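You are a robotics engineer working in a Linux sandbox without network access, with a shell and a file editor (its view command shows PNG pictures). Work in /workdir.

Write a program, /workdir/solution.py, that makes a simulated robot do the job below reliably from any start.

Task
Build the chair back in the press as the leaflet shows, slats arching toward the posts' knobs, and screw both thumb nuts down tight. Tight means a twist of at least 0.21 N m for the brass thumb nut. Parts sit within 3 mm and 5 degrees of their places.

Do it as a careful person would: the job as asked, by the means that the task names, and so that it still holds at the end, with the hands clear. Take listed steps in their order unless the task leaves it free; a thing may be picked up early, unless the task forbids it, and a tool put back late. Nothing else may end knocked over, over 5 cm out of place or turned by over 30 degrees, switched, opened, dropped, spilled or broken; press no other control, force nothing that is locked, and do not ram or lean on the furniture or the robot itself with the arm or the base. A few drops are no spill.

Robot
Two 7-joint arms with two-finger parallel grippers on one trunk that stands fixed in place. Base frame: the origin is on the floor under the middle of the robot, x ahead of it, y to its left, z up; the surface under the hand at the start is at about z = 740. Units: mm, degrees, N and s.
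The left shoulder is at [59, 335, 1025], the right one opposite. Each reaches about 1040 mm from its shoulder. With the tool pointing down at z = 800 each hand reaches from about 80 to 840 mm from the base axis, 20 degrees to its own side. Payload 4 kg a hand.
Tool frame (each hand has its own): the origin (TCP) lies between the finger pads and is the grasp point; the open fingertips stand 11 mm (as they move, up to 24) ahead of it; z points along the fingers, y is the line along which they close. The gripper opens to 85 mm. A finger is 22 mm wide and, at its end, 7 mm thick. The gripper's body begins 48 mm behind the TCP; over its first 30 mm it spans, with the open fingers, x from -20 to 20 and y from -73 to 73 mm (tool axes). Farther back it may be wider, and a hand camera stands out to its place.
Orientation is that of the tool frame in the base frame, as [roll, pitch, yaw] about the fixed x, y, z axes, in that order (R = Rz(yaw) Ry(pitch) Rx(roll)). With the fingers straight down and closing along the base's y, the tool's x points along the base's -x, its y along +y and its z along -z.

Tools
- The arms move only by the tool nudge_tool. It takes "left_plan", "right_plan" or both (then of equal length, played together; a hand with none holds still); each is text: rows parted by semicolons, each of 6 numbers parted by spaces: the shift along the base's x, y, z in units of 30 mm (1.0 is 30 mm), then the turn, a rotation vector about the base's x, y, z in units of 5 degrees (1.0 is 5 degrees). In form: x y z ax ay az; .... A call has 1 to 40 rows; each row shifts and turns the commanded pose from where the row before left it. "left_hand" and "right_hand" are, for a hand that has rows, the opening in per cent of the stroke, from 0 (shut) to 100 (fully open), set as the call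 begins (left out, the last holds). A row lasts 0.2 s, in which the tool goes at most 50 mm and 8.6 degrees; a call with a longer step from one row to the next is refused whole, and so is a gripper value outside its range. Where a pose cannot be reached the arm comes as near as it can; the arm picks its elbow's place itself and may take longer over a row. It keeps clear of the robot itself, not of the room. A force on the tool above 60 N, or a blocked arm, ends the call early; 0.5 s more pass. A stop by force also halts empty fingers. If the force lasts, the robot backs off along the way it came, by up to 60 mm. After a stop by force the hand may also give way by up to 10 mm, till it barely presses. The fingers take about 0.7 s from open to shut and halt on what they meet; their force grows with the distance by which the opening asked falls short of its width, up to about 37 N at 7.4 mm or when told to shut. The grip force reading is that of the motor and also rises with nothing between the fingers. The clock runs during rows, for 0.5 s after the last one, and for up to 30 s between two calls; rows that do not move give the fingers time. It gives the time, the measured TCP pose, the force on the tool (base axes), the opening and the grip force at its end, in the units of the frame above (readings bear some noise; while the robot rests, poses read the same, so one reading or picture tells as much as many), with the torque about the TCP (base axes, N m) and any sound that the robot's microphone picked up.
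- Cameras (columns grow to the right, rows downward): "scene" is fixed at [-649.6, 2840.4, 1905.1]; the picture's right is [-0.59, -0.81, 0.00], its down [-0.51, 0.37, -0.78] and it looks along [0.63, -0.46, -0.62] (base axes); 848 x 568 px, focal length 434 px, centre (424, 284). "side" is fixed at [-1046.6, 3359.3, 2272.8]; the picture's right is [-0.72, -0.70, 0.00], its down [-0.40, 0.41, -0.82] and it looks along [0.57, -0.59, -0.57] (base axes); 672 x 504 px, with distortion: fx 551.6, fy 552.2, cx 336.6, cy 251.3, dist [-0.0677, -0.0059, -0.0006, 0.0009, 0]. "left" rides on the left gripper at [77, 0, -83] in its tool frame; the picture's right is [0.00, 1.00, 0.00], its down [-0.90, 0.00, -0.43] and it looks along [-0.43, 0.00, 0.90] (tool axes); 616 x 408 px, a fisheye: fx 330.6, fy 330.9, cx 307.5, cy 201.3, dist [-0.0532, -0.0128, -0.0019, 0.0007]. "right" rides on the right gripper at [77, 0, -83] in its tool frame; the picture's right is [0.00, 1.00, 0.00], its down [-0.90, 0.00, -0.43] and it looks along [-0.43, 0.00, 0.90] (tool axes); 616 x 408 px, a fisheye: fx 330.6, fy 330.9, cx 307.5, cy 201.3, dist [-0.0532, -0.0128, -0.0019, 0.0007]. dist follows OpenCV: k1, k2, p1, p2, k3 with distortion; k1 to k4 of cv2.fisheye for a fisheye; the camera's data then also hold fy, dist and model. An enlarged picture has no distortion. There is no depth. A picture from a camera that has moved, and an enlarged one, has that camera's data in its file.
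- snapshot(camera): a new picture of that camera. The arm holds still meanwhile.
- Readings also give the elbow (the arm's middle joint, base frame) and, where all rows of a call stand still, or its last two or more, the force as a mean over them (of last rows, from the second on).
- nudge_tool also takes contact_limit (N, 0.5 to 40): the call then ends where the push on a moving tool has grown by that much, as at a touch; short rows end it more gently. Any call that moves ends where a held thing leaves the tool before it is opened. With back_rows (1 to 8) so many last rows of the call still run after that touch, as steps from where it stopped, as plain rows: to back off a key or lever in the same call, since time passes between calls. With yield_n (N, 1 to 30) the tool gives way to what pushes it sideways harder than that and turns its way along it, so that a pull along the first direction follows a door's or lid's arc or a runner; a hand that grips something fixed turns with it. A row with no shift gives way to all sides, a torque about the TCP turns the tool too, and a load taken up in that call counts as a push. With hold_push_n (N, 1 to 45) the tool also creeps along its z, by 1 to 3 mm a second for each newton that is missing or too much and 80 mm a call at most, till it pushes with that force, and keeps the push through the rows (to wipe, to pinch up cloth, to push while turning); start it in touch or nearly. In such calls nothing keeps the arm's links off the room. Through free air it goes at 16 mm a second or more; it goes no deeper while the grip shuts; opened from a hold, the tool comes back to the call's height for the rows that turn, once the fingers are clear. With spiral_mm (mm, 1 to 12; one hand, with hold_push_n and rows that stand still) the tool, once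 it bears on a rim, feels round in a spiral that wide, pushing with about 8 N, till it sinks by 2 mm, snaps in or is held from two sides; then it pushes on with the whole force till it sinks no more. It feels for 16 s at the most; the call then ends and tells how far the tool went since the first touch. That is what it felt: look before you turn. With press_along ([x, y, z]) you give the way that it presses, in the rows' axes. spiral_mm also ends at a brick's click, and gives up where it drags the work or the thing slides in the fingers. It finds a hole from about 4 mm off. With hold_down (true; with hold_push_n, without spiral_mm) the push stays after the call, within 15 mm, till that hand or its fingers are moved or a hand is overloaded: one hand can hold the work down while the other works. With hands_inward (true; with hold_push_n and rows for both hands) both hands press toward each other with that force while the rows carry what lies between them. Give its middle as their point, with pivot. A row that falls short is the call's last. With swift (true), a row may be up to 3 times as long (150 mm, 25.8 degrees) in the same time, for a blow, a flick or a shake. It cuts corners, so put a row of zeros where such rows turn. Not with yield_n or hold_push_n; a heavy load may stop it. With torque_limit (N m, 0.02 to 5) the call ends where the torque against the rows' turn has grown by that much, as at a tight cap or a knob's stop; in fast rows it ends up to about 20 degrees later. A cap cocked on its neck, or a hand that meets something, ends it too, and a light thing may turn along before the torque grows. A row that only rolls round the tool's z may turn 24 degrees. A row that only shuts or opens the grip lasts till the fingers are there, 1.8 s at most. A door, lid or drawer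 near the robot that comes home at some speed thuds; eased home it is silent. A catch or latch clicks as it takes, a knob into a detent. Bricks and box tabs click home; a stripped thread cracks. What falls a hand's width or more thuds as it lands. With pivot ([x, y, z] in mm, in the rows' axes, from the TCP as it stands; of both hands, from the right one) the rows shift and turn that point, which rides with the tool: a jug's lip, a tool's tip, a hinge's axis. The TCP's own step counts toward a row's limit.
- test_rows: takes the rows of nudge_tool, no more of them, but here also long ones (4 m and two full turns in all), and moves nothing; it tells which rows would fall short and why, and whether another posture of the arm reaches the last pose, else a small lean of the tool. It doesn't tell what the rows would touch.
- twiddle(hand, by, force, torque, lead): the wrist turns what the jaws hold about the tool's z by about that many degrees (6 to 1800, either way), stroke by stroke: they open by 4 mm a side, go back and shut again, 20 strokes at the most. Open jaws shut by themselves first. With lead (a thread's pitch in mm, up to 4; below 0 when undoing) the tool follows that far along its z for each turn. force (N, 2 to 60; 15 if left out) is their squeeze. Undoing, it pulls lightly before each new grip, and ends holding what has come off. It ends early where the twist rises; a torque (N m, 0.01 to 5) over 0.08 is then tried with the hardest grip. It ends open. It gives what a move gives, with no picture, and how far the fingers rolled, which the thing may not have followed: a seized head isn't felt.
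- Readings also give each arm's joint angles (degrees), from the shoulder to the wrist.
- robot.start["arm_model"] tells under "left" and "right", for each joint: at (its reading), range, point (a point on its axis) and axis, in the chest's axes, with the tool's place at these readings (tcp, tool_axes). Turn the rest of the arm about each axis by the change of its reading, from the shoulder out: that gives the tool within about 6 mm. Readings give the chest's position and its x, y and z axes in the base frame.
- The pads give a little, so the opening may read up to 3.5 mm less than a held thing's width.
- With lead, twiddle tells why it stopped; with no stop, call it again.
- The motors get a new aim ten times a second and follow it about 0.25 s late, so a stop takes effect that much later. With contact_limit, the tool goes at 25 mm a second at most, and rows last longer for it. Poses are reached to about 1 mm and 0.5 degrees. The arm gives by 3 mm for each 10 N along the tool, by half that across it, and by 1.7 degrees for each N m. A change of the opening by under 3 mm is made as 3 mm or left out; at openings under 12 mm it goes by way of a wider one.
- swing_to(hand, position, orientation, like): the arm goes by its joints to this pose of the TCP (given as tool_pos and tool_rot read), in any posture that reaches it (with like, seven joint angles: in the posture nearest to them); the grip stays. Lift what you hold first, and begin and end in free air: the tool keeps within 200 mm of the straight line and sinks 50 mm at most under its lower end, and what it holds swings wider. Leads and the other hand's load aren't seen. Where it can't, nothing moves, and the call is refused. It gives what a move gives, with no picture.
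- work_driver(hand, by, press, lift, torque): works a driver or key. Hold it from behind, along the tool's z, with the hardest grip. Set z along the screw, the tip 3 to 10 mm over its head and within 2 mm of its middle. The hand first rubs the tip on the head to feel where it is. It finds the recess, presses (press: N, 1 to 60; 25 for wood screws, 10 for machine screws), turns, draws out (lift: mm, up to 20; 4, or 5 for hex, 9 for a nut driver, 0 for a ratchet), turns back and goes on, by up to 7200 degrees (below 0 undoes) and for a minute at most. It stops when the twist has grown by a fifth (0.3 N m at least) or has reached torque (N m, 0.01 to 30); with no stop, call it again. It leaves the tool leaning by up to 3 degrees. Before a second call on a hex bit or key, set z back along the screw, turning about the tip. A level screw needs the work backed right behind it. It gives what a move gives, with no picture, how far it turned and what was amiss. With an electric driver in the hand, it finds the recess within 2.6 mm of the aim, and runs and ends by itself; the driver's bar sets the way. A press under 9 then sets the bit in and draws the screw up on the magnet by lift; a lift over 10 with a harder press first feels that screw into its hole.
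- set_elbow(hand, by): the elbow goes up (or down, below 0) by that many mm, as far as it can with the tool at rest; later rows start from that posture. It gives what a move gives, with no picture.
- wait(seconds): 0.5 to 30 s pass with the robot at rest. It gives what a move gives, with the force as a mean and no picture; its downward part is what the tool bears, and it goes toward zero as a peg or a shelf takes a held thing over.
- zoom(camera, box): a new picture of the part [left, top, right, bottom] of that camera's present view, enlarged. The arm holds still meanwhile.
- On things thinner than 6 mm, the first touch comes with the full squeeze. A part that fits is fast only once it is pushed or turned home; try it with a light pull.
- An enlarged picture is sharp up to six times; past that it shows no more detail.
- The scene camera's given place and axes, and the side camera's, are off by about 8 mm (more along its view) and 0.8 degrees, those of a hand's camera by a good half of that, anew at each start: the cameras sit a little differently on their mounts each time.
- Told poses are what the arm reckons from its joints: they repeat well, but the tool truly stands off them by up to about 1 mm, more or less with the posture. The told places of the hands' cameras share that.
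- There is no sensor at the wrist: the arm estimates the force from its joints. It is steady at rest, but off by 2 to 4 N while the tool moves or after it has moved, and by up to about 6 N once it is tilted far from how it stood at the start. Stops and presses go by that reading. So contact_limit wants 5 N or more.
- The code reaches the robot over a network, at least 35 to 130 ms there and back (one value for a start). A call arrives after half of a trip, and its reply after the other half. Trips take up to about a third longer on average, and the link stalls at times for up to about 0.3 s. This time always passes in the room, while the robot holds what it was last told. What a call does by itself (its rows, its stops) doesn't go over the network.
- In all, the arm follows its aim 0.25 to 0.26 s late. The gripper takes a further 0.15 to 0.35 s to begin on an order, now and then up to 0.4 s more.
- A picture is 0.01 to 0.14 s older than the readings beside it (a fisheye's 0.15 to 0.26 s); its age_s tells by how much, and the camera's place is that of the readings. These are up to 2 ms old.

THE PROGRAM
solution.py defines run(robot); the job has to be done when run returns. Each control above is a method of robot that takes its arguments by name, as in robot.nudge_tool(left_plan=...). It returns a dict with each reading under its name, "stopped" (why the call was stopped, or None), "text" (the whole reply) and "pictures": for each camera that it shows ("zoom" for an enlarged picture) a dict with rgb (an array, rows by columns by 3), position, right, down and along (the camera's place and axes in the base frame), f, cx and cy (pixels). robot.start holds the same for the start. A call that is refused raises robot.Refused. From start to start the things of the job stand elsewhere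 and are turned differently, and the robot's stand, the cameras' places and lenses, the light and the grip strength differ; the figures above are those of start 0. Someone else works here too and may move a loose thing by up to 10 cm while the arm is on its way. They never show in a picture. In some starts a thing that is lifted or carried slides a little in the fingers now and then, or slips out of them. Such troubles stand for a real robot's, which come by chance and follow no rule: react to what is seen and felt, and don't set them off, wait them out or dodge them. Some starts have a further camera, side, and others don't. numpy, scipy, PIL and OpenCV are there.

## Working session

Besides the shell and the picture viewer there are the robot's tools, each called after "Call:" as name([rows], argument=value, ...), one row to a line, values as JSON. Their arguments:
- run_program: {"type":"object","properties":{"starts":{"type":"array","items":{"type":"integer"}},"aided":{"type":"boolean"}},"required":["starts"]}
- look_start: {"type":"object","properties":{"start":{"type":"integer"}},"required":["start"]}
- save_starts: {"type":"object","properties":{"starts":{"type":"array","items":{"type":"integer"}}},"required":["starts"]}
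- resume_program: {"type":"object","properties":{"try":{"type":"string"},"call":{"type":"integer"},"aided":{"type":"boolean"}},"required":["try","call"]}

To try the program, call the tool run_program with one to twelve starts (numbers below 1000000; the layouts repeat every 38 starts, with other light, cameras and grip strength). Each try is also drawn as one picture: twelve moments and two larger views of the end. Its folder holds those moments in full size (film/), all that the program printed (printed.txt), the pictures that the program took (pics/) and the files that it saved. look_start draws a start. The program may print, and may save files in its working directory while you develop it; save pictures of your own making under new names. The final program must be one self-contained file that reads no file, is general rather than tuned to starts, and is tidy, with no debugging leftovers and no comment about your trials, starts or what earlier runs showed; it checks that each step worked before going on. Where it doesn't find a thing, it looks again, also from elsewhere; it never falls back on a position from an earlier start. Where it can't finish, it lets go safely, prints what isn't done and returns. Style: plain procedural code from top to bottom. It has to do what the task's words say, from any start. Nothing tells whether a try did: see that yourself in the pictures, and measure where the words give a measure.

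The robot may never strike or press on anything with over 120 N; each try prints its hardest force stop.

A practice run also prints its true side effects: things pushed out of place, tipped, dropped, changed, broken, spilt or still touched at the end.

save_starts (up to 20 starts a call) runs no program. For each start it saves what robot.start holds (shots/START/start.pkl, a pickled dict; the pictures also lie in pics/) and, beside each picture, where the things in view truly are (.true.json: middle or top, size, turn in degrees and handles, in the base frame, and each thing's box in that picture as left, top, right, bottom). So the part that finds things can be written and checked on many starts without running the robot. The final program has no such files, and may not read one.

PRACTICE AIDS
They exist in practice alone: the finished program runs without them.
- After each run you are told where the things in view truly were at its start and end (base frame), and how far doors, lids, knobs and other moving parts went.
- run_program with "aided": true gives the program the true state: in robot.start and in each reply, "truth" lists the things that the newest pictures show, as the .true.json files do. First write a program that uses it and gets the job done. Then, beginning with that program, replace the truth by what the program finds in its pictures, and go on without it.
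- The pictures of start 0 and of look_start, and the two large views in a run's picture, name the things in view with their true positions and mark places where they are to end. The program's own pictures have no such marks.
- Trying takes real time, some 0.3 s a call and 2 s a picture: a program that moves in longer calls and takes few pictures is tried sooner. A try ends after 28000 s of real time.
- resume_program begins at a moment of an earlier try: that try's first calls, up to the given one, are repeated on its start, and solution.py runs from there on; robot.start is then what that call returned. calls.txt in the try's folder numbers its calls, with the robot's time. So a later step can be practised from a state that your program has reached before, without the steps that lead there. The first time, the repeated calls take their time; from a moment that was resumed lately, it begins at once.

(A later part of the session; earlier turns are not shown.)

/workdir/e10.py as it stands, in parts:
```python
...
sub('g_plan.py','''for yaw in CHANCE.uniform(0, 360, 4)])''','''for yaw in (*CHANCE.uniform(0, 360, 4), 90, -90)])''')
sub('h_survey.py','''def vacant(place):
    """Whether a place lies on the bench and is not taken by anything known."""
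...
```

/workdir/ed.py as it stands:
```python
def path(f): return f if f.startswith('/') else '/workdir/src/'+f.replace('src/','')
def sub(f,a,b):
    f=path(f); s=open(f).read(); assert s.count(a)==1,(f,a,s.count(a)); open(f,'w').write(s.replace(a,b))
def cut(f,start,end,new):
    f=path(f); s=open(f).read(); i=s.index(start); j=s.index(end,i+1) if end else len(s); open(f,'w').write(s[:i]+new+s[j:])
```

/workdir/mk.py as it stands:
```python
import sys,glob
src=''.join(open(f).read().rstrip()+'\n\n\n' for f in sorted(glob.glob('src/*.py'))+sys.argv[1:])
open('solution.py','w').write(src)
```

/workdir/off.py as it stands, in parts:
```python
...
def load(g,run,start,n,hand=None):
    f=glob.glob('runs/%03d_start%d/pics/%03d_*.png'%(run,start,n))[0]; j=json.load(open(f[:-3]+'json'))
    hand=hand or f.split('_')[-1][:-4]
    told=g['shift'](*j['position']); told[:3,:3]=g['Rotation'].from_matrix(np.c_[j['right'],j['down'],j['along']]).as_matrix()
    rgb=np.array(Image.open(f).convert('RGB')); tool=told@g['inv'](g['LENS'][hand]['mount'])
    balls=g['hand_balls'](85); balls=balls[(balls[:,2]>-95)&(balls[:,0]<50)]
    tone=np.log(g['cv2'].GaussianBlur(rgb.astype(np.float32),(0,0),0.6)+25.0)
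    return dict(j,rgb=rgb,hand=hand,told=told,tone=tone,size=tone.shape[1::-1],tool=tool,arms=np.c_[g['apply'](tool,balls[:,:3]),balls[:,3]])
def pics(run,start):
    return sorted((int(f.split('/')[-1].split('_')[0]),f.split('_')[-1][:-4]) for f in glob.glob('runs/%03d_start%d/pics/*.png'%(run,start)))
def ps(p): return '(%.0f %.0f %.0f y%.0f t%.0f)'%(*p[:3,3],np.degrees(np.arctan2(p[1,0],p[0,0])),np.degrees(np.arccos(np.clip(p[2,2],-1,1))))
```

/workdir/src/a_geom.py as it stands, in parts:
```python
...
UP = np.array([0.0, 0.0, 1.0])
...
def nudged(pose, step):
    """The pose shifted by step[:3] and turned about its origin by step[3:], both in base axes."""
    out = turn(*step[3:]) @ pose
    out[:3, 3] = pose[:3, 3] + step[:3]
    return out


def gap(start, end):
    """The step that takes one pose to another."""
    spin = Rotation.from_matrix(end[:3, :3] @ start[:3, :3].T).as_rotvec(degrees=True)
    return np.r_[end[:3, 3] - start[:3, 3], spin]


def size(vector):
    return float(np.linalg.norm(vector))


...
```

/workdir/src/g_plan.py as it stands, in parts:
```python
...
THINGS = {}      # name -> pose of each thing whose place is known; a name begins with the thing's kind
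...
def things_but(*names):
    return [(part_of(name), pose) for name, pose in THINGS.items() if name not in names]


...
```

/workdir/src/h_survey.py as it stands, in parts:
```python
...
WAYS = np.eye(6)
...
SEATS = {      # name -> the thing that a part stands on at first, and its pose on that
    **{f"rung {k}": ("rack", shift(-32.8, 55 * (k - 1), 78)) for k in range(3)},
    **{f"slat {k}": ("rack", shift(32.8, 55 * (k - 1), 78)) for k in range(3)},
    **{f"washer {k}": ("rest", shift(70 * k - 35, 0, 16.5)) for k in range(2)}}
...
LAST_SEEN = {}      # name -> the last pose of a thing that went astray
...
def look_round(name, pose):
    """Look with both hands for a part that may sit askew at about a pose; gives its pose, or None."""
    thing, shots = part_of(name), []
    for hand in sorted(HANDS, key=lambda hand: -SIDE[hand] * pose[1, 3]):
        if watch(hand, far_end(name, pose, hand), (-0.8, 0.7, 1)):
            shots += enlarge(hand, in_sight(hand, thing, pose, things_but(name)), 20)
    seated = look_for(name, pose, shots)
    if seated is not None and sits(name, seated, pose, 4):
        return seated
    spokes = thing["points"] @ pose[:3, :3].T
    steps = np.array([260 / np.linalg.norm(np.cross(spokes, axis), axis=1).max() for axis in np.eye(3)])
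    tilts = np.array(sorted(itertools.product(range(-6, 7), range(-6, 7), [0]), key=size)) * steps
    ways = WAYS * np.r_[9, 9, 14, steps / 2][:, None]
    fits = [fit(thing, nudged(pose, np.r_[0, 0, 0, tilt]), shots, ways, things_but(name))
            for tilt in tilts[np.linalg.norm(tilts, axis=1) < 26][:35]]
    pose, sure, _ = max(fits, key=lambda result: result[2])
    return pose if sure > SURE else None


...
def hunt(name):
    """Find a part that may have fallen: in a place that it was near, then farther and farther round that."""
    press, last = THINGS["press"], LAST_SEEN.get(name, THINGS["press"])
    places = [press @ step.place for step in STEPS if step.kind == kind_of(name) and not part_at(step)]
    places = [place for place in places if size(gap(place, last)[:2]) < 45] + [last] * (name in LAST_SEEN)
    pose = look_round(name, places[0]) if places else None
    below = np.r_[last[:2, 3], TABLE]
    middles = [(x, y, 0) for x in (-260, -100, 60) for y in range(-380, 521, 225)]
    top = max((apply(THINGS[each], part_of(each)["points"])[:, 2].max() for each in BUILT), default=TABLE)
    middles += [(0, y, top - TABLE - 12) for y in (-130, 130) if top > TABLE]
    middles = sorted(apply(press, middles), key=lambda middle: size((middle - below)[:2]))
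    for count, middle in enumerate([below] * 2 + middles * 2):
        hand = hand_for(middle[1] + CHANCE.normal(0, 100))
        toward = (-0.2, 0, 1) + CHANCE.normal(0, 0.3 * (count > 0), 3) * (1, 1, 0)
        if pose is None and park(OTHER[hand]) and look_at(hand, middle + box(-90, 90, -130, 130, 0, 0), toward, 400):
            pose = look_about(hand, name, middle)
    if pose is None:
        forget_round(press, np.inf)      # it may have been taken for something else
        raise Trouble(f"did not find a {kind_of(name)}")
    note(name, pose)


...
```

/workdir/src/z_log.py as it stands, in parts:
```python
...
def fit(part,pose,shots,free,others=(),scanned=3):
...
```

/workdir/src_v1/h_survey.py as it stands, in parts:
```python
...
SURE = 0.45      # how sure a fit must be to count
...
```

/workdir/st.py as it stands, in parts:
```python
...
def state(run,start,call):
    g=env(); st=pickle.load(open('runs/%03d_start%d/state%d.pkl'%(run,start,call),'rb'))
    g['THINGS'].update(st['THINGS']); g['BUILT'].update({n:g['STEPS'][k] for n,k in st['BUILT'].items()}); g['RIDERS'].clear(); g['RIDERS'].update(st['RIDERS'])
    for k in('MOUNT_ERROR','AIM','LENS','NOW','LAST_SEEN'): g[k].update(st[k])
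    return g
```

```bash
cd /workdir && cat src/e_parts.py; cat st.py off.py x1.py xr.py
```

```text
# ---------------------------------------------------------------- the parts, each in its own frame

TABLE = 740.0
RUNG_HOLES, SLAT_SLOTS = (-167.0, -107.0, -47.0), (18.3, 78.3, 138.3)      # along a post, from its middle
CRADLES, RODS, ROD_TOP = (-115.0, 130.0), (-240.0, 240.0), 248.0            # on the press, from its middle


def block(x0, x1, y0, y1, z0, z1):
    return shift((x0 + x1) / 2, (y0 + y1) / 2, (z0 + z1) / 2), np.array([x1 - x0, y1 - y0, z1 - z0]) / 2


def holds(point, headings, width, pitches, depths, cost=0.0, liked=15):
    """Grasps (tool pose, width, cost) round a point, which the fingertips pass by one of the depths."""
    return [(aim(point, heading, pitch) @ shift(x=5 * np.sin(np.radians(pitch)), z=depth - fingertip(width)), width,
             cost + ((pitch - liked) / 45) ** 2 + (depths[0] - depth) / 8)
            for heading in headings for pitch in pitches for depth in depths]


def odd_holds(point, headings, width, depths):
    """Grasps from all round the line along which the fingers close, for a part that lies otherwise than it should."""
    return [(aim(point, heading, pitch) @ shift(x=x, z=depth - fingertip(width)), width,
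             2 + abs(x) / 8 + (depths[0] - depth) / 6)
            for heading in headings for pitch in range(0, 360, 10) for x in (-8, -4, 0, 4, 8) for depth in depths]


def rolled(grasps, angles):
    return [(turn(x=angle) @ pose, width, cost) for angle in angles for pose, width, cost in grasps]


def part(solids, marks, grasps, turns=(0,), flips=(0,), spacing=1.5, odd=()):
    """A part's shape with the blocks and balls that cover it, its grasps and the turns that leave it alike."""
    out = shape(solids, marks, spacing)
    out["blocks"] = [block(*np.c_[points.min(axis=0), points.max(axis=0)].ravel()) for points in solids]
    low, high = np.vstack(solids).min(axis=0), np.vstack(solids).max(axis=0)
    cells = np.ceil((high - low) / max(min(high - low), 14) - 0.2).clip(1).astype(int)
    out["balls"] = np.array([[*(low + (np.array(cell) + 0.5) * (high - low) / cells), size((high - low) / cells) / 2.3]
                             for cell in np.ndindex(*cells)])
    return dict(out, grasps=grasps, odd=odd, alike=np.array([turn(z=z) @ turn(x=x) for z in turns for x in flips]))


def make_press():
    solids = [box(-39.5, 39.5, -269.5, 269.5, 0, 19.6)]
    cheek = (14.35, 28), (25, 28), (25, 55), (17.35, 55), (14.35, 52)
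    for y in CRADLES:
        solids.append(box(-25, 25, y - 13.8, y + 13.8, 19.6, 28))
        solids += [np.array([[side * x, y + end, z] for end in (-13.8, 13.8) for x, z in cheek]) for side in (1, -1)]
    for y, side in ((-214.3, -1), (200.8, 1)):
        solids.append(np.array([[x, y + side * out, z] for x in (-15, 15)
                                for out, z in ((0, 19.6), (14, 19.6), (14, 50), (3.4, 50), (0, 46.6))]))
    solids += [lathe([(4, 26), (4, ROD_TOP - 1.2), (2.8, ROD_TOP)], 0, y) for y in RODS]
    return part(solids, (), [], spacing=2.0)


def make_post():
    body = np.array([[x + way * inset, a * y, b * z] for x, way in ((-207, 1), (173, -1))
                     for inset, y, z in ((0, 14, 9), (3.5, 9, 14)) for a in (1, -1) for b in (1, -1)])
    knob = lathe([(6.2, 177.3), (11, 184.6), (11.5, 191.5), (8, 200.5), (3, 206.5)])[:, ::-1]
    marks = [ring(r, z, x) for x in RUNG_HOLES for r, z in ((5, 12.4), (6.6, 14))]
    marks += [rectangle(13.1 + out, 3.1 + out, 12.4 + out, x) for x in SLAT_SLOTS for out in (0, 1.6)]
    faces = [grasp for x in (-12, -50, 25)
             for grasp in holds((x, 0, 0), (0, 180), 28, range(-30, 71, 10), (11, 7), abs(x + 12) / 30)]
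    bevels = holds((-12, 0, 0), (0, 180), 32.5, range(-20, 21, 10), (7, 4), 2.0, liked=0)
    return part([body, knob], marks, rolled(faces, range(0, 360, 90)) + rolled(bevels, range(45, 360, 90)), spacing=2.0,
                odd=rolled(holds((-12, 0, 0), (0, 180), 28, range(-20, 21, 10), (-1,), liked=0), range(0, 360, 90)))


def make_rung():
    half = [(4.0, 69), (4.75, 68.2), (4.76, 55), (5.7, 35), (6.35, 15)]
    grasps = holds((0, 0, 55), (0,), 10.5, range(-55, 66, 10), (12, 5), liked=5)
    return part([lathe(half + [(6.5, 0)] + [(r, -z) for r, z in half])], (), grasps, range(0, 360, 15), (0, 180),
                odd=odd_holds((0, 0, 50), (0,), 10.5, (9, 4)))


def make_slat():
    body = np.array([[x, y, 53 * z] for z in np.linspace(-1, 1, 13) for y in (-3, 3)
                     for x in (-12.5, 12.5 + 12.6 * np.cos(z * np.pi / 2))])
    tenons = [np.vstack([rectangle(12.4, 3, 53 * end), rectangle(12.4, 3, 68.2 * end), rectangle(11.6, 2.2, 69 * end)])
              for end in (1, -1)]
    grasps = holds((0, 0, 54), (0, 180), 6, range(-30, 61, 10), (12,), liked=5)
    grasps += holds((0, 0, 62), (90, -90), 25, range(-55, 66, 10), (6, 4), cost=1.0)
    odd = odd_holds((0, 0, 60), (90, -90), 25, (5, 0.5)) + odd_holds((0, 0, 54), (0, 180), 6, (9,))
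    return part([body] + tenons, (), grasps, flips=(0, 180), odd=odd)


def make_saddle():
    solids = [box(-14, 14, -25, 25, 0, 12), box(-14, 14, 14.5, 25, -12, 0), box(-14, 14, -25, -14.5, -12, 0)]
    grasps = holds((0, 0, 2), (0,), 50, range(-20, 61, 10), (10, 6))
    grasps += holds((0, 0, 9), (90,), 28, range(-20, 61, 10), (6, 3), cost=0.5)
    odd = odd_holds((0, 0, 1), (0,), 50, (9, 5)) + odd_holds((0, 0, 6), (90,), 28, (8, 4))
    return part(solids, (), grasps, (0, 180), odd=odd)


def make_bar():
    grasps = [grasp for x in (0, -40, 40)
              for grasp in holds((x, 0, 0), (0,), 30, (*range(-30, 51, 10), 54, 57), (7, 4, 1), abs(x) / 25)]
    marks = [ring(5, 10 * side, x)[::side] for x in RODS for side in (1, -1)]
    odd = rolled(holds((0, 0, 0), (0,), 20, range(-30, 51, 10), (7, 1)), (90,))
    odd += holds((0, 0, 0), (0,), 30, range(-20, 21, 10), (-4.2,), liked=0)
    return part([box(-260, 260, -15, 15, -10, 10)], marks, grasps, (0, 180), (0, 180), 2.0, odd)


def make_washer():
    grasps = holds((0, 0, 0), (0,), 24, range(-30, 66, 10), (5,), liked=35)
    return part([lathe([(12, -1.5), (12, 1.5)])], [ring(4.5, 1.5), ring(4.5, -1.5)[::-1]], grasps,
                range(0, 360, 15), (0, 180), 1.0, odd_holds((0, 0, 0), (0,), 24, (2, 0, -1)))


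def make_nut():
    solids = [lathe([(16, -2.5), (16, 7.5)], sides=12), lathe([(9, -7.5), (9, -2.5)])]
    grasps = holds((0, 0, 1), (15,), 31, range(-30, 66, 10), (6, 3), liked=25)
    return part(solids, [ring(4.3, 7.5), ring(4.3, -7.5)[::-1]], grasps, range(0, 360, 30), spacing=1.0,
                odd=odd_holds((0, 0, 2.5), (15,), 31, (6, 3)))


def make_leaflet():
    """A card that leans back on an easel, from the middle of its foot."""
    lean = turn(y=26)
    out = part([np.vstack([apply(lean, box(0, 1, -210, 210, 0, 300)), rectangle(70, 210, 0, 75)])], (), [], spacing=6.0)
    pose, half = block(-4, 140, -214, 214, -10, 305)
    return dict(out, blocks=[(lean @ pose, half)])


def make_fingers():
    """The outlines that a hand's camera sees on the wide open fingers, in the tool's frame."""
    pad = (-11, -26.3), (11, -26.3), (11, 9.2), (9, 11.2), (-9, 11.2), (-11, 9.2)
    lines = [np.array([[x, 42.75, z] for x, z in pad]),
             np.array([[11, y, z] for y, z in ((44.3, -26.3), (49.4, -26.3), (49.4, 8), (44.3, 8))]),
             np.array([[x, y, -26.3] for x, y in ((11, 42.75), (-11, 42.75), (-11, 44.3), (11, 44.3))])]
    return shape([], lines + [line[::-1] * (1, -1, 1) for line in lines], 1.5)


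PARTS = {"fingers": make_fingers(), "press": make_press(), "post": make_post(), "rung": make_rung(),
         "slat": make_slat(), "saddle": make_saddle(), "bar": make_bar(), "washer": make_washer(), "nut": make_nut(),
         "leaflet": make_leaflet(),
         "rack": part([np.vstack([box(-62.5, 62.5, -80, 80, 0, 20), rectangle(60.5, 78, 22)])], (), [], spacing=2.0),
         "rest": part([box(-60, 60, -30, 30, 0, 3), box(-41, -29, -22, 22, 3, 15), box(29, 41, -22, 22, 3, 15)],
                      (), [], (0, 180))}
LYING = {      # how things are laid out on the table
    "rack": [turn(z=0), turn(z=180)], "rest": [turn(z=0)], "bar": [shift(z=10)], "saddle": [shift(z=12)],
    "nut": [shift(z=7.5)], "post": [turn(z=z) @ shift(17, 0, 14) @ turn(x=x) for z in (0, 180) for x in (0, 180)]}
UPSET = {      # how else parts may come to lie; upended, they have another outline
    "rung": [shift(z=6.5) @ turn(y=90)],
    "slat": [shift(z=3) @ turn(z=90) @ turn(x=90)],
    "washer": [shift(z=1.5)],
    "washer upended": [shift(z=12) @ turn(y=90)],
    "nut": [shift(z=7.5) @ turn(x=180)],
    "nut upended": [turn(z=z) @ shift(-2.5, 0, 15.5) @ turn(y=90) @ turn(z=15) for z in (0, 180)],
    "saddle": [shift(z=12) @ turn(x=180), shift(z=14) @ turn(y=90), shift(z=14) @ turn(y=-90)],
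    "saddle upended": [turn(z=z) @ shift(z=25) @ turn(x=90) for z in range(0, 360, 90)],
    "bar": [],
    "bar upended": [shift(z=15) @ turn(x=90)],
    "post": [shift(17, 0, 14) @ turn(x=x) for x in (90, -90)]
    + [turn(z=z) @ shift(17, 0, 16.3) @ turn(x=135) for z in (0, 180)]}
BALANCED = {      # how a part that has fallen may be left standing; it is never set down like that
    "slat on edge": [shift(z=12.5) @ turn(y=-90), shift(z=25.1) @ turn(y=90)],
    "slat on end": [shift(z=69) @ turn(z=z) for z in range(0, 360, 30)],
    "rung on end": [shift(z=69)]}
LEANS = (0, 0), (30, 0), (-30, 0), (60, 0), (-60, 0), (0, 25), (0, -25)      # its tilts when it rests on other things

# How a long part is tipped over an edge: where along it and how wide and deep it is gripped, the tool's first lean and
# its sweep, and the angle by which the part then comes to rest.
Roll = namedtuple("Roll", "along width depths first sweep angle")
ROLLS = {"post": Roll(188, 23, (4, 2.5), -23, 45, 45), "bar": Roll(0, 20, (-3,), 0, 55, 90)}
import os; os.environ['OMP_NUM_THREADS']='1'
from dv import *
import numpy as np
np.set_printoptions(precision=1,suppress=True,linewidth=200)
def state(run,start,call):
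    g=env(); st=pickle.load(open('runs/%03d_start%d/state%d.pkl'%(run,start,call),'rb'))
    g['THINGS'].update(st['THINGS']); g['BUILT'].update({n:g['STEPS'][k] for n,k in st['BUILT'].items()}); g['RIDERS'].clear(); g['RIDERS'].update(st['RIDERS'])
    for k in('MOUNT_ERROR','AIM','LENS','NOW','LAST_SEEN'): g[k].update(st[k])
    return g
# offline shots from the pictures of an unaided try
from st import *
import glob,json
from PIL import Image
def load(g,run,start,n,hand=None):
    f=glob.glob('runs/%03d_start%d/pics/%03d_*.png'%(run,start,n))[0]; j=json.load(open(f[:-3]+'json'))
    hand=hand or f.split('_')[-1][:-4]
    told=g['shift'](*j['position']); told[:3,:3]=g['Rotation'].from_matrix(np.c_[j['right'],j['down'],j['along']]).as_matrix()
    rgb=np.array(Image.open(f).convert('RGB')); tool=told@g['inv'](g['LENS'][hand]['mount'])
    balls=g['hand_balls'](85); balls=balls[(balls[:,2]>-95)&(balls[:,0]<50)]
    tone=np.log(g['cv2'].GaussianBlur(rgb.astype(np.float32),(0,0),0.6)+25.0)
    return dict(j,rgb=rgb,hand=hand,told=told,tone=tone,size=tone.shape[1::-1],tool=tool,arms=np.c_[g['apply'](tool,balls[:,:3]),balls[:,3]])
def pics(run,start):
    return sorted((int(f.split('/')[-1].split('_')[0]),f.split('_')[-1][:-4]) for f in glob.glob('runs/%03d_start%d/pics/*.png'%(run,start)))
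def ps(p): return '(%.0f %.0f %.0f y%.0f t%.0f)'%(*p[:3,3],np.degrees(np.arctan2(p[1,0],p[0,0])),np.degrees(np.arccos(np.clip(p[2,2],-1,1))))
# ---- dev: drop parts at random points of their carry
RNG=[None]; TODO=[]
_travel=travel
def travel(hand,goal,blocks):
    if RNG[0] is None:
        RNG[0]=np.random.default_rng(int(abs(NOW['robot'].start['left_tool_pos'][0]*100+NOW['robot'].start['right_tool_pos'][1]*10))); TODO.extend(pick_drops(RNG[0])); log('drops at',TODO)
    if HELD and HELD['hand']==hand and len(LOAD[hand]) and len(BUILT) in TODO and np.abs(goal-joints(hand)).max()>5:
        stops=route(hand,goal,blocks,True)
        if stops:
            TODO.remove(len(BUILT)); way=np.array([joints(hand)]+list(stops))
            fine=np.vstack([np.linspace(a,b,30)[1:] for a,b in zip(way,way[1:])]); P=chain(hand,fine)[2]
            s=np.r_[0,np.cumsum(np.linalg.norm(np.diff(P[:,:3,3],axis=0),axis=1))]
            at=RNG[0].uniform(0.03,1)*s[-1]; i=int(np.searchsorted(s,max(0,at-45))); j=min(len(s)-1,int(np.searchsorted(s,at+15)))
            for k in range(i//29): swing(hand,way[k+1])
            swing(hand,fine[i]); move(hand,list(P[i+1:j+1:3]),130,width=HELD['width']+9,rest=3); grip(hand,0)
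            log('  !! build DROP',HELD['name'],ps(tool(hand)@HELD['held']))
            raise Trouble('dropped')
    return _travel(hand,goal,blocks)
_call2=call
def call(c,**a):
    if NCALL[0]>=MAXCALL: save_state(); raise SystemExit
    return _call2(c,**a)
def pick_drops(r): return sorted({int(r.integers(1,3)),int(r.integers(3,5)),int(r.integers(5,7))})
STOP_AFTER=7; MAXCALL=750
# ---- dev: resume from a saved state
import glob
_find_press=find_press
def find_press():
    global STOP_AFTER
    s=NOW['robot'].start
    if s['clock']<1: return _find_press()
    best=None
    for f in sorted(glob.glob('/workdir/runs/*/state*.pkl'))[::-1]:
        st=pickle.load(open(f,'rb'))
        d=sum(np.abs(np.array(st['NOW'][h+'_joint angles'])-s[h+'_joint angles']).sum() for h in HANDS)+abs(st['NOW']['clock']-s['clock'])/10
        if best is None or d<best[0]-1e-6: best=(d,f,st)
    d,f,st=best
    log('resume',f,d); NCALL[0]=int(f.split('state')[-1][:-4])
    B=st['BUILT'] if isinstance(st['BUILT'],dict) else {n:k for k,n in enumerate(st['BUILT'])}
    THINGS.update(st['THINGS']); BUILT.update({n:STEPS[k] for n,k in B.items()}); RIDERS.clear(); RIDERS.update(st['RIDERS'])
    MOUNT_ERROR.update(st['MOUNT_ERROR']); AIM.update(st['AIM']); LENS.update(st['LENS'])
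    LAST_SEEN.update(st.get('LAST_SEEN',{})); FALLEN.update(st.get('FALLEN',())); TURNING.update(st.get('TURNING',{}))
    for k,v in st['NOW'].items(): NOW.setdefault(k,v)
    STOP_AFTER=len(BUILT)+MORE
MORE=2
```

```bash
cd /workdir && cat > e1.py <<'EOF'
from ed import *
sub('h_survey.py','''    ways = WAYS * np.r_[9, 9, 14, steps / 2][:, None]
    fits = [fit(thing, nudged(pose, np.r_[0, 0, 0, tilt]), shots, ways, things_but(name))
            for tilt in tilts[np.linalg.norm(tilts, axis=1) < 26][:35]]
    pose, sure, _ = max(fits, key=lambda result: result[2])
    return pose if sure > SURE else None
''','''    ways, above_foot = WAYS * np.r_[9, 9, 14, steps / 2][:, None], max(0, -spokes[:, 2].min() - 8) * UP
    starts = [nudged(pose, np.r_[np.cross(np.radians(tilt), above_foot), tilt])
              for tilt in tilts[np.linalg.norm(tilts, axis=1) < 29][:90]]
    for _ in range(2):
        fits = sorted((fit(thing, start, shots, ways, things_but(name)) for start in starts), key=lambda each: -each[2])
        starts = [each[0] for each in fits[:4]]
    return fits[0][0] if fits[0][1] > SURE else None
''')
EOF
python3 e1.py; python3 mk.py; cat dv.py; grep -n "look_round\|missing\|slipped" runs/057_start148/log.txt | head -20; sed -n '340,405p' runs/057_start148/calls.txt | cut -c1-110 | grep -n "zoom\|snap" | head -20; grep -n "look_round\|missing\|DROP" runs/057_start159/log.txt | head; sed -n '133,185p' runs/057_start159/calls.txt | cut -c1-110 | grep "zoom\|snap" | head -20
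```

```text
import pickle,glob,sys,os
def load(files):
    g={}
    exec('\n'.join(open(f).read() for f in files),g)
    return g
def draw(g,shot,things,sc=1,others=(),gam=.8):
    import numpy as np,cv2
    im=(255*(shot['rgb'][...,::-1]/255.)**gam).astype(np.uint8)
    im=cv2.resize(im,None,fx=sc,fy=sc,interpolation=cv2.INTER_CUBIC)
    for k,(part,pose) in enumerate(things):
        idx=g['visible_edges'](part,pose,shot,[t for j,t in enumerate(things) if j!=k]+list(others))[0]
        uv=(g['project'](shot,g['apply'](pose,part['points'][idx]))+.5)*sc-.5
        for u in uv: cv2.circle(im,(int(u[0]*16),int(u[1]*16)),int(12*max(1,sc*.6)),(255,0,0) if k%2==0 else (0,200,0),-1,cv2.LINE_AA,4)
    return im
def sheet(ims,cols,name='v/a.png',sc=1):
    import numpy as np,cv2
    h=max(i.shape[0] for i in ims); w=max(i.shape[1] for i in ims)
    ims=[np.pad(i,((0,h-i.shape[0]),(0,w-i.shape[1]),(0,0))) for i in ims]
    while len(ims)%cols: ims.append(ims[0]*0)
    m=np.vstack([np.hstack(ims[i:i+cols]) for i in range(0,len(ims),cols)])
    if sc!=1: m=cv2.resize(m,None,fx=sc,fy=sc,interpolation=cv2.INTER_AREA)
    cv2.imwrite(name,m)
def env():
    return load(sorted(f for f in glob.glob('src/*.py') if 'z_log' not in f)+['devtruth.py'])
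def retone(s):
    import numpy as np,cv2
    return dict(s,tone=np.log(cv2.GaussianBlur(s["rgb"].astype(np.float32), (0, 0), 0.6) + 25.0))
32:=== 0 built, at call 20 clock 15 real 41 missing ['rack', 'bar', 'post 0', 'post 1', 'rest', 'saddle 0', 'saddle 1', 'nut 0', 'nut 1']
181:=== 1 built, at call 102 clock 122 real 220 missing []
226:  !! put_back raised Trouble('the rung slipped out of the fingers')
230:=== 1 built, at call 117 clock 151 real 255 missing ['rung 2']
242:  fit82 look_round rung 2 lr sure 0.25 ev -17 moved [ 6.5 -2.7 -8.3  0.1 -0.3  1.1] -> (655.3 221.2 938.8 y-49.6 t1.3)  [0.1s]
243:  fit83 look_round rung 2 lr sure 0.30 ev -15 moved [ 6.1 -0.9 12.4  0.6  0.5 -3.7] -> (654.8 223.0 959.4 y-54.3 t4.1)  [0.1s]
244:  fit84 look_round rung 2 lr sure 0.26 ev -22 moved [ 3.6 -3.5 -3.8  0.3  0.4  1.3] -> (652.3 220.4 943.3 y-49.6 t4.2)  [0.2s]
245:  fit85 look_round rung 2 lr sure 0.26 ev -14 moved [  6.5  -2.9 -10.8   0.3  -0.5  -2. ] -> (655.3 221.0 936.3 y-52.7 t2.6)  [0.2s]
246:  fit86 look_round rung 2 lr sure 0.27 ev -15 moved [ 2.5 -5.7 -6.2  0.2  0.2 -0.3] -> (651.2 218.3 940.9 y-51.0 t3.1)  [0.2s]
247:  fit87 look_round rung 2 lr sure 0.22 ev -29 moved [ 9.1  4.9 11.4  0.2  0.1  1.4] -> (657.9 228.8 958.5 y-49.4 t6.3)  [0.2s]
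248:  fit88 look_round rung 2 lr sure 0.24 ev -18 moved [ 4.8 -1.6 -9.6  0.7 -0.3 -1.1] -> (653.5 222.3 937.5 y-51.7 t4.9)  [0.2s]
249:  fit89 look_round rung 2 lr sure 0.29 ev -9 moved [ 4.1 -2.4 -4.   0.2  0.2  2.1] -> (652.9 221.5 943.1 y-48.7 t5.3)  [0.2s]
250:  fit90 look_round rung 2 lr sure 0.24 ev -25 moved [  4.1  -3.4 -12.5  -0.4  -0.3   1.2] -> (652.8 220.5 934.6 y-49.5 t3.7)  [0.2s]
251:  fit91 look_round rung 2 lr sure 0.19 ev -37 moved [ 8.4  2.9  9.6 -0.5  0.1 -2.1] -> (657.1 226.8 956.7 y-52.4 t9.0)  [0.2s]
252:  fit92 look_round rung 2 lr sure 0.23 ev -23 moved [ 5.  -0.8 -0.3  0.3 -0.2  3.9] -> (653.7 223.2 946.8 y-47.2 t8.5)  [0.2s]
253:  fit93 look_round rung 2 lr sure 0.23 ev -25 moved [  4.8  -2.2 -11.4   0.1  -0.5  -0.4] -> (653.6 221.7 935.7 y-51.2 t6.3)  [0.2s]
254:  fit94 look_round rung 2 lr sure 0.26 ev -20 moved [ 5.  -4.3  1.9  0.5  0.  -0.3] -> (653.8 219.6 948.9 y-50.8 t7.1)  [0.3s]
255:  fit95 look_round rung 2 lr sure 0.21 ev -26 moved [ 5.   0.6 14.6  0.1  0.1 -1.2] -> (653.7 224.5 961.7 y-51.7 t9.5)  [0.2s]
256:  fit96 look_round rung 2 lr sure 0.23 ev -33 moved [ 9.4  1.9 10.7  0.5  0.1 -5.5] -> (658.1 225.8 957.8 y-55.8 t8.6)  [0.2s]
257:  fit97 look_round rung 2 lr sure 0.19 ev -36 moved [ 5.  -3.6 -0.6  0.2  0.1  2.8] -> (653.7 220.3 946.5 y-48.2 t9.3)  [0.2s]
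8:347 532.2 s zoom
12:351 537.5 s zoom
18:357 550.9 s snapshot
19:358 551.3 s zoom
20:359 551.9 s zoom
21:360 552.3 s zoom
22:361 552.8 s zoom
23:362 553.3 s zoom
24:363 553.8 s zoom
25:364 554.4 s zoom
26:365 554.7 s zoom
27:366 555.0 s zoom
28:367 555.6 s zoom
31:370 561.8 s zoom
36:375 571.1 s zoom
40:379 579.7 s zoom
44:383 587.4 s zoom
49:388 593.3 s snapshot
50:389 593.7 s zoom
51:390 594.2 s zoom
32:=== 0 built, at call 20 clock 14 real 31 missing ['rack', 'bar', 'post 0', 'post 1', 'rest', 'saddle 0', 'saddle 1', 'nut 0', 'nut 1']
173:=== 1 built, at call 93 clock 101 real 194 missing []
270:=== 2 built, at call 121 clock 150 real 262 missing []
304:  !! build DROP rung 1 (695.8 437.7 948.4 y4.5 t2.8)
312:=== 2 built, at call 135 clock 173 real 290 missing ['rung 1']
324:  fit94 look_round rung 1 lr sure 0.14 ev -63 moved [-8.7 -9.6  2.2 -0.9  0.4 -3.3] -> (687.1 428.1 950.6 y1.2 t2.4) true rung d[ 26.1 -16.9 131.6] y-100.0 t26 [0.2s]
325:  fit95 look_round rung 1 lr sure 0.15 ev -52 moved [-6.2 -9.1 -2.5 -0.5 -0.1 -1.1] -> (689.6 428.6 945.9 y3.5 t4.7) true rung d[ 28.6 -16.4 126.9] y-100.0 t26 [0.2s]
326:  fit96 look_round rung 1 lr sure 0.05 ev -71 moved [ 9.1  5.5 -4.1 -0.3  0.3 -2.3] -> (704.9 443.2 944.3 y2.2 t6.3) true rung d[ 43.9  -1.8 125.3] y-100.0 t26 [0.2s]
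327:  fit97 look_round rung 1 lr sure 0.13 ev -60 moved [-6.2 -8.8 -5.5 -0.4  0.8  1.2] -> (689.6 428.9 943.0 y5.7 t1.8) true rung d[ 28.6 -16.1 124. ] y-100.0 t26 [0.2s]
328:  fit98 look_round rung 1 lr sure 0.09 ev -77 moved [-6.6 -9.  -7.8  0.2  0.   0.7] -> (689.2 428.8 940.6 y5.0 t5.3) true rung d[ 28.2 -16.2 121.6] y-100.0 t26 [0.2s]
139 178.0 s zoom
142 181.5 s zoom
147 193.1 s snapshot
148 193.3 s zoom
149 193.6 s zoom
150 193.9 s zoom
151 194.2 s zoom
152 194.6 s zoom
153 194.9 s zoom
154 195.3 s zoom
157 198.0 s snapshot
158 198.2 s zoom
159 198.6 s zoom
160 198.9 s zoom
161 199.2 s zoom
162 199.5 s zoom
163 199.8 s zoom
168 209.3 s zoom
172 215.2 s zoom
173 217.6 s zoom
```

```bash
cd /workdir && cat > e1.py <<'EOF'
from ed import *
sub('h_survey.py','''    places = [place for place in places if size(gap(place, last)[:2]) < 45] + [last] * (name in LAST_SEEN)
''','''    places += [THINGS[carrier] @ seat for each, (carrier, seat) in SEATS.items() if each == name]
    places = [place for place in places if size(gap(place, last)[:2]) < 45] + [last] * (name in LAST_SEEN)
''')
EOF
python3 e1.py; ls runs/057_start148/pics | sed -n '/^34/p;/^35[0-2]/p'; ls runs/057_start159/pics | sed -n '/^13[5-9]/p;/^14[0-5]/p'; cat > t204.py <<'EOF'
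from off import *
import time
for rn,start,cl,name,nums,hands in ((57,148,343,'slat 0',[347,351],['left','right']),(57,159,135,'rung 1',[139,142],['left','right'])):
    g=state(rn,start,cl); globals().update(g)
    shots=[load(g,rn,start,n,h) for n,h in zip(nums,hands)]
    it=iter(shots)
    g['watch']=lambda *a:True; g['enlarge']=lambda *a:[next(it)]; g['in_sight']=lambda *a:None; g['far_end']=lambda *a:None
    THINGS.pop(name,None)
    t=time.time(); p=g['look_round'](name,THINGS['rack']@SEATS[name][1]); print(start,None if p is None else ps(p),time.time()-t)
EOF
python3 t204.py; grep -n "hand\|zoom" runs/057_start148/calls.txt | sed -n '1,2p'
```

```text
341_zoom.json
341_zoom.png
342_zoom.json
342_zoom.png
348_zoom.json
348_zoom.png
143_zoom.json
143_zoom.png
144_zoom.json
144_zoom.png
1:1 0.2 s zoom
2:2 0.3 s zoomTraceback (most recent call last):
  File "/workdir/t204.py", line 5, in <module>
    shots=[load(g,rn,start,n,h) for n,h in zip(nums,hands)]
           ~~~~^^^^^^^^^^^^^^^^
  File "/workdir/off.py", line 6, in load
    f=glob.glob('runs/%03d_start%d/pics/%03d_*.png'%(run,start,n))[0]; j=json.load(open(f[:-3]+'json'))
      ~~~~~~~~~~~~~~~~~~~~~~~~~~~~~~~~~~~~~~~~~~~~~~~~~~~~~~~~~~~~^^^
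IndexError: list index out of range
```

```bash
cd /workdir && ls runs/057_start148/pics | grep png | sed -n '/^3[3-6]/p' | tr '\n' ' '; echo;  ls runs/057_start159/pics | grep png | sed -n '/^1[3-5]/p' | tr '\n' ' '; echo; sed -n '338,358p' runs/057_start148/calls.txt | cut -c1-90; grep -n "missing" runs/057_start148/log.txt
```

```text
330_zoom.png 331_zoom.png 336_zoom.png 337_zoom.png 338_zoom.png 341_zoom.png 342_zoom.png 348_zoom.png 362_zoom.png 363_zoom.png 366_zoom.png 367_zoom.png 
143_zoom.png 144_zoom.png 148_zoom.png 149_zoom.png 152_zoom.png 153_zoom.png 159_zoom.png 
338 519.2 s nudge_tool
339 521.7 s nudge_tool
340 522.9 s nudge_tool
341 524.5 s nudge_tool
342 525.9 s nudge_tool
343 527.6 s nudge_tool
344 529.8 s swing_to
345 530.6 s nudge_tool
346 532.1 s nudge_tool
347 532.2 s zoom
348 535.1 s swing_to
349 535.9 s nudge_tool
350 537.4 s nudge_tool
351 537.5 s zoom
352 544.6 s swing_to
353 546.9 s swing_to
354 547.8 s nudge_tool
355 549.9 s swing_to
356 550.8 s nudge_tool
357 550.9 s snapshot
358 551.3 s zoom
32:=== 0 built, at call 20 clock 15 real 41 missing ['rack', 'bar', 'post 0', 'post 1', 'rest', 'saddle 0', 'saddle 1', 'nut 0', 'nut 1']
181:=== 1 built, at call 102 clock 122 real 220 missing []
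230:=== 1 built, at call 117 clock 151 real 255 missing ['rung 2']
389:=== 2 built, at call 164 clock 230 real 378 missing []
442:=== 3 built, at call 187 clock 268 real 442 missing []
517:=== 3 built, at call 207 clock 305 real 495 missing ['bar']
622:=== 3 built, at call 252 clock 361 real 582 missing ['rung 2']
780:=== 4 built, at call 302 clock 444 real 717 missing []
836:=== 5 built, at call 329 clock 501 real 791 missing []
866:=== 5 built, at call 343 clock 528 real 815 missing ['slat 0']
```

```bash
cd /workdir && python3 - <<'EOF'
from off import *
print([p for p in pics(57,148) if 380<p[0]<403]); print([p for p in pics(57,159) if 160<p[0]<185])
EOF
```

```text
[(390, 'zoom'), (395, 'zoom'), (401, 'left'), (402, 'zoom')]
[(174, 'zoom'), (177, 'zoom'), (183, 'left'), (184, 'zoom')]
```

```bash
cd /workdir && sed -i "s/\[347,351\]/[390,395]/; s/\[139,142\]/[174,177]/" t204.py && python3 t204.py; grep -n "look_round slat 0" runs/057_start148/log.txt | sort -k8 -n -r | head -2 | cut -c1-220; tail -3 runs/057_start159/log.txt | cut -c1-200
```

```text
148 (457 310 819 y-89 t12) 10.856431007385254
159 None 4.648159503936768
898:  fit345 look_round slat 0 lr sure 0.38 ev 70 moved [-0.1 -9.5  5.4  0.5  1.2 -0. ] -> (454.6 311.4 823.4 y-89.1 t8.4) true slat d[-0.3  2.2  3.5] y-89.0 t11 [0.3s]
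891:  fit338 look_round slat 0 lr sure 0.38 ev 81 moved [-0.1 -9.3  4.8  1.3 -1.8  0.4] -> (454.6 311.6 822.8 y-88.5 t8.9) true slat d[-0.2  2.4  2.9] y-89.0 t11 [0.4s]
 route right 1 [0.0s]
   #750 1003s swing r [696.0, -407.0, 883.7] [172.3, -34.7, -88.5] F [2.3, 1.6, -1.5] T [-0.53, 0.16, -0.02] w 85.3 J [20, 66, 43, 42, -4, 85, -88]  head pan, tilt: [1.3, 48.4]
=== end clock 1003 real 1706
```

```bash
cd /workdir && python3 t202.py | awk 'NR%2==1'
```

```text
141 172 tab 0.00 0.05 5.1 | slat 0.39 0.33 -0.11 | rung 0.21 0.34 -0.14 | rack 0.23 0.16 -0.66 | press 0.18 0.24 -0.07 | bar 0.05 0.10  0.38
155 138 tab 0.01 0.02 4.8 | slat 0.38 0.29 -0.02 | rung 0.20 0.32  0.09 | rack 0.23 0.12 -0.36 | press 0.15 0.22  0.20 | bar -0.01 0.07  0.78
148 386 tab 0.02 0.07 4.8 | slat 0.44 0.33 -0.09 | rung 0.11 0.21  0.37 | rack 0.24 0.15 -0.30 | press 0.18 0.25  0.14 | bar 0.09 0.20  0.63
154 551 tab 0.01 0.05 5.2 | slat 0.40 0.37 -0.27 | rung 0.09 0.20  0.24 | rack 0.28 0.19 -0.41 | press 0.20 0.29  0.04 | bar -0.02 0.08  0.37
141 404 tab -0.03 0.00 5.2 | slat 0.41 0.38 -0.20 | rung 0.07 0.13  0.34 |                      | press 0.19 0.31 -0.14 | bar 0.08 0.19  0.34
148 433 tab 0.02 0.09 5.1 | slat 0.39 0.29 -0.14 | rung 0.11 0.16  0.23 | rack 0.24 0.10 -0.47 | press 0.16 0.23  0.06 | bar -0.00 0.10  0.53
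159 193 tab 0.00 0.08 5.0 | slat 0.57 0.33 -0.48 | rung 0.19 0.30  0.03 | rack 0.29 0.14 -0.54 | press 0.25 0.26  0.20 | bar -0.00 0.06  0.68
161 345 tab -0.04 0.06 4.6 | slat 0.43 0.28  0.01 | rung 0.12 0.16  0.54 | rack 0.29 0.08 -0.52 | press 0.21 0.20  0.03 | bar 0.15 0.19  0.49
149 147 tab 0.01 0.06 5.0 | slat 0.35 0.28 -0.02 | rung 0.02 0.12  0.63 | rack 0.26 0.12 -0.57 | press 0.13 0.20 -0.01 | bar 0.08 0.21  0.56
152 237 tab 0.04 0.04 4.9 | slat 0.42 0.29 -0.16 | rung 0.12 0.19  0.45 | rack 0.27 0.12 -0.51 | press 0.19 0.20 -0.23 | bar 0.12 0.19  0.48
155 240 tab 0.00 0.03 4.8 | slat 0.55 0.30 -0.35 | rung 0.21 0.32  0.22 | rack 0.19 0.09 -0.21 | press 0.13 0.21 -0.14 |                    
156 243 tab 0.11 0.11 5.1 | slat 0.17 0.20  0.22 | rung 0.06 0.12  0.04 | rack 0.16 0.06 -0.69 | press 0.09 0.16 -0.09 | bar -0.10 0.07  0.50
158 243 tab -0.06 -0.01 5.0 | slat 0.40 0.35  0.06 | rung 0.16 0.24  0.40 | rack 0.29 0.19 -0.51 | press 0.20 0.25  0.05 | bar 0.12 0.22  0.52
160 280 tab 0.00 0.03 5.0 |                      | rung 0.03 0.13  0.57 |                      | press 0.25 0.25 -0.10 | bar 0.14 0.25  0.46
157 242 tab -0.06 -0.05 5.2 | slat 0.44 0.36 -0.27 | rung 0.19 0.32 -0.11 | rack 0.29 0.20 -0.67 | press 0.19 0.28  0.03 | bar 0.06 0.16  0.45
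```

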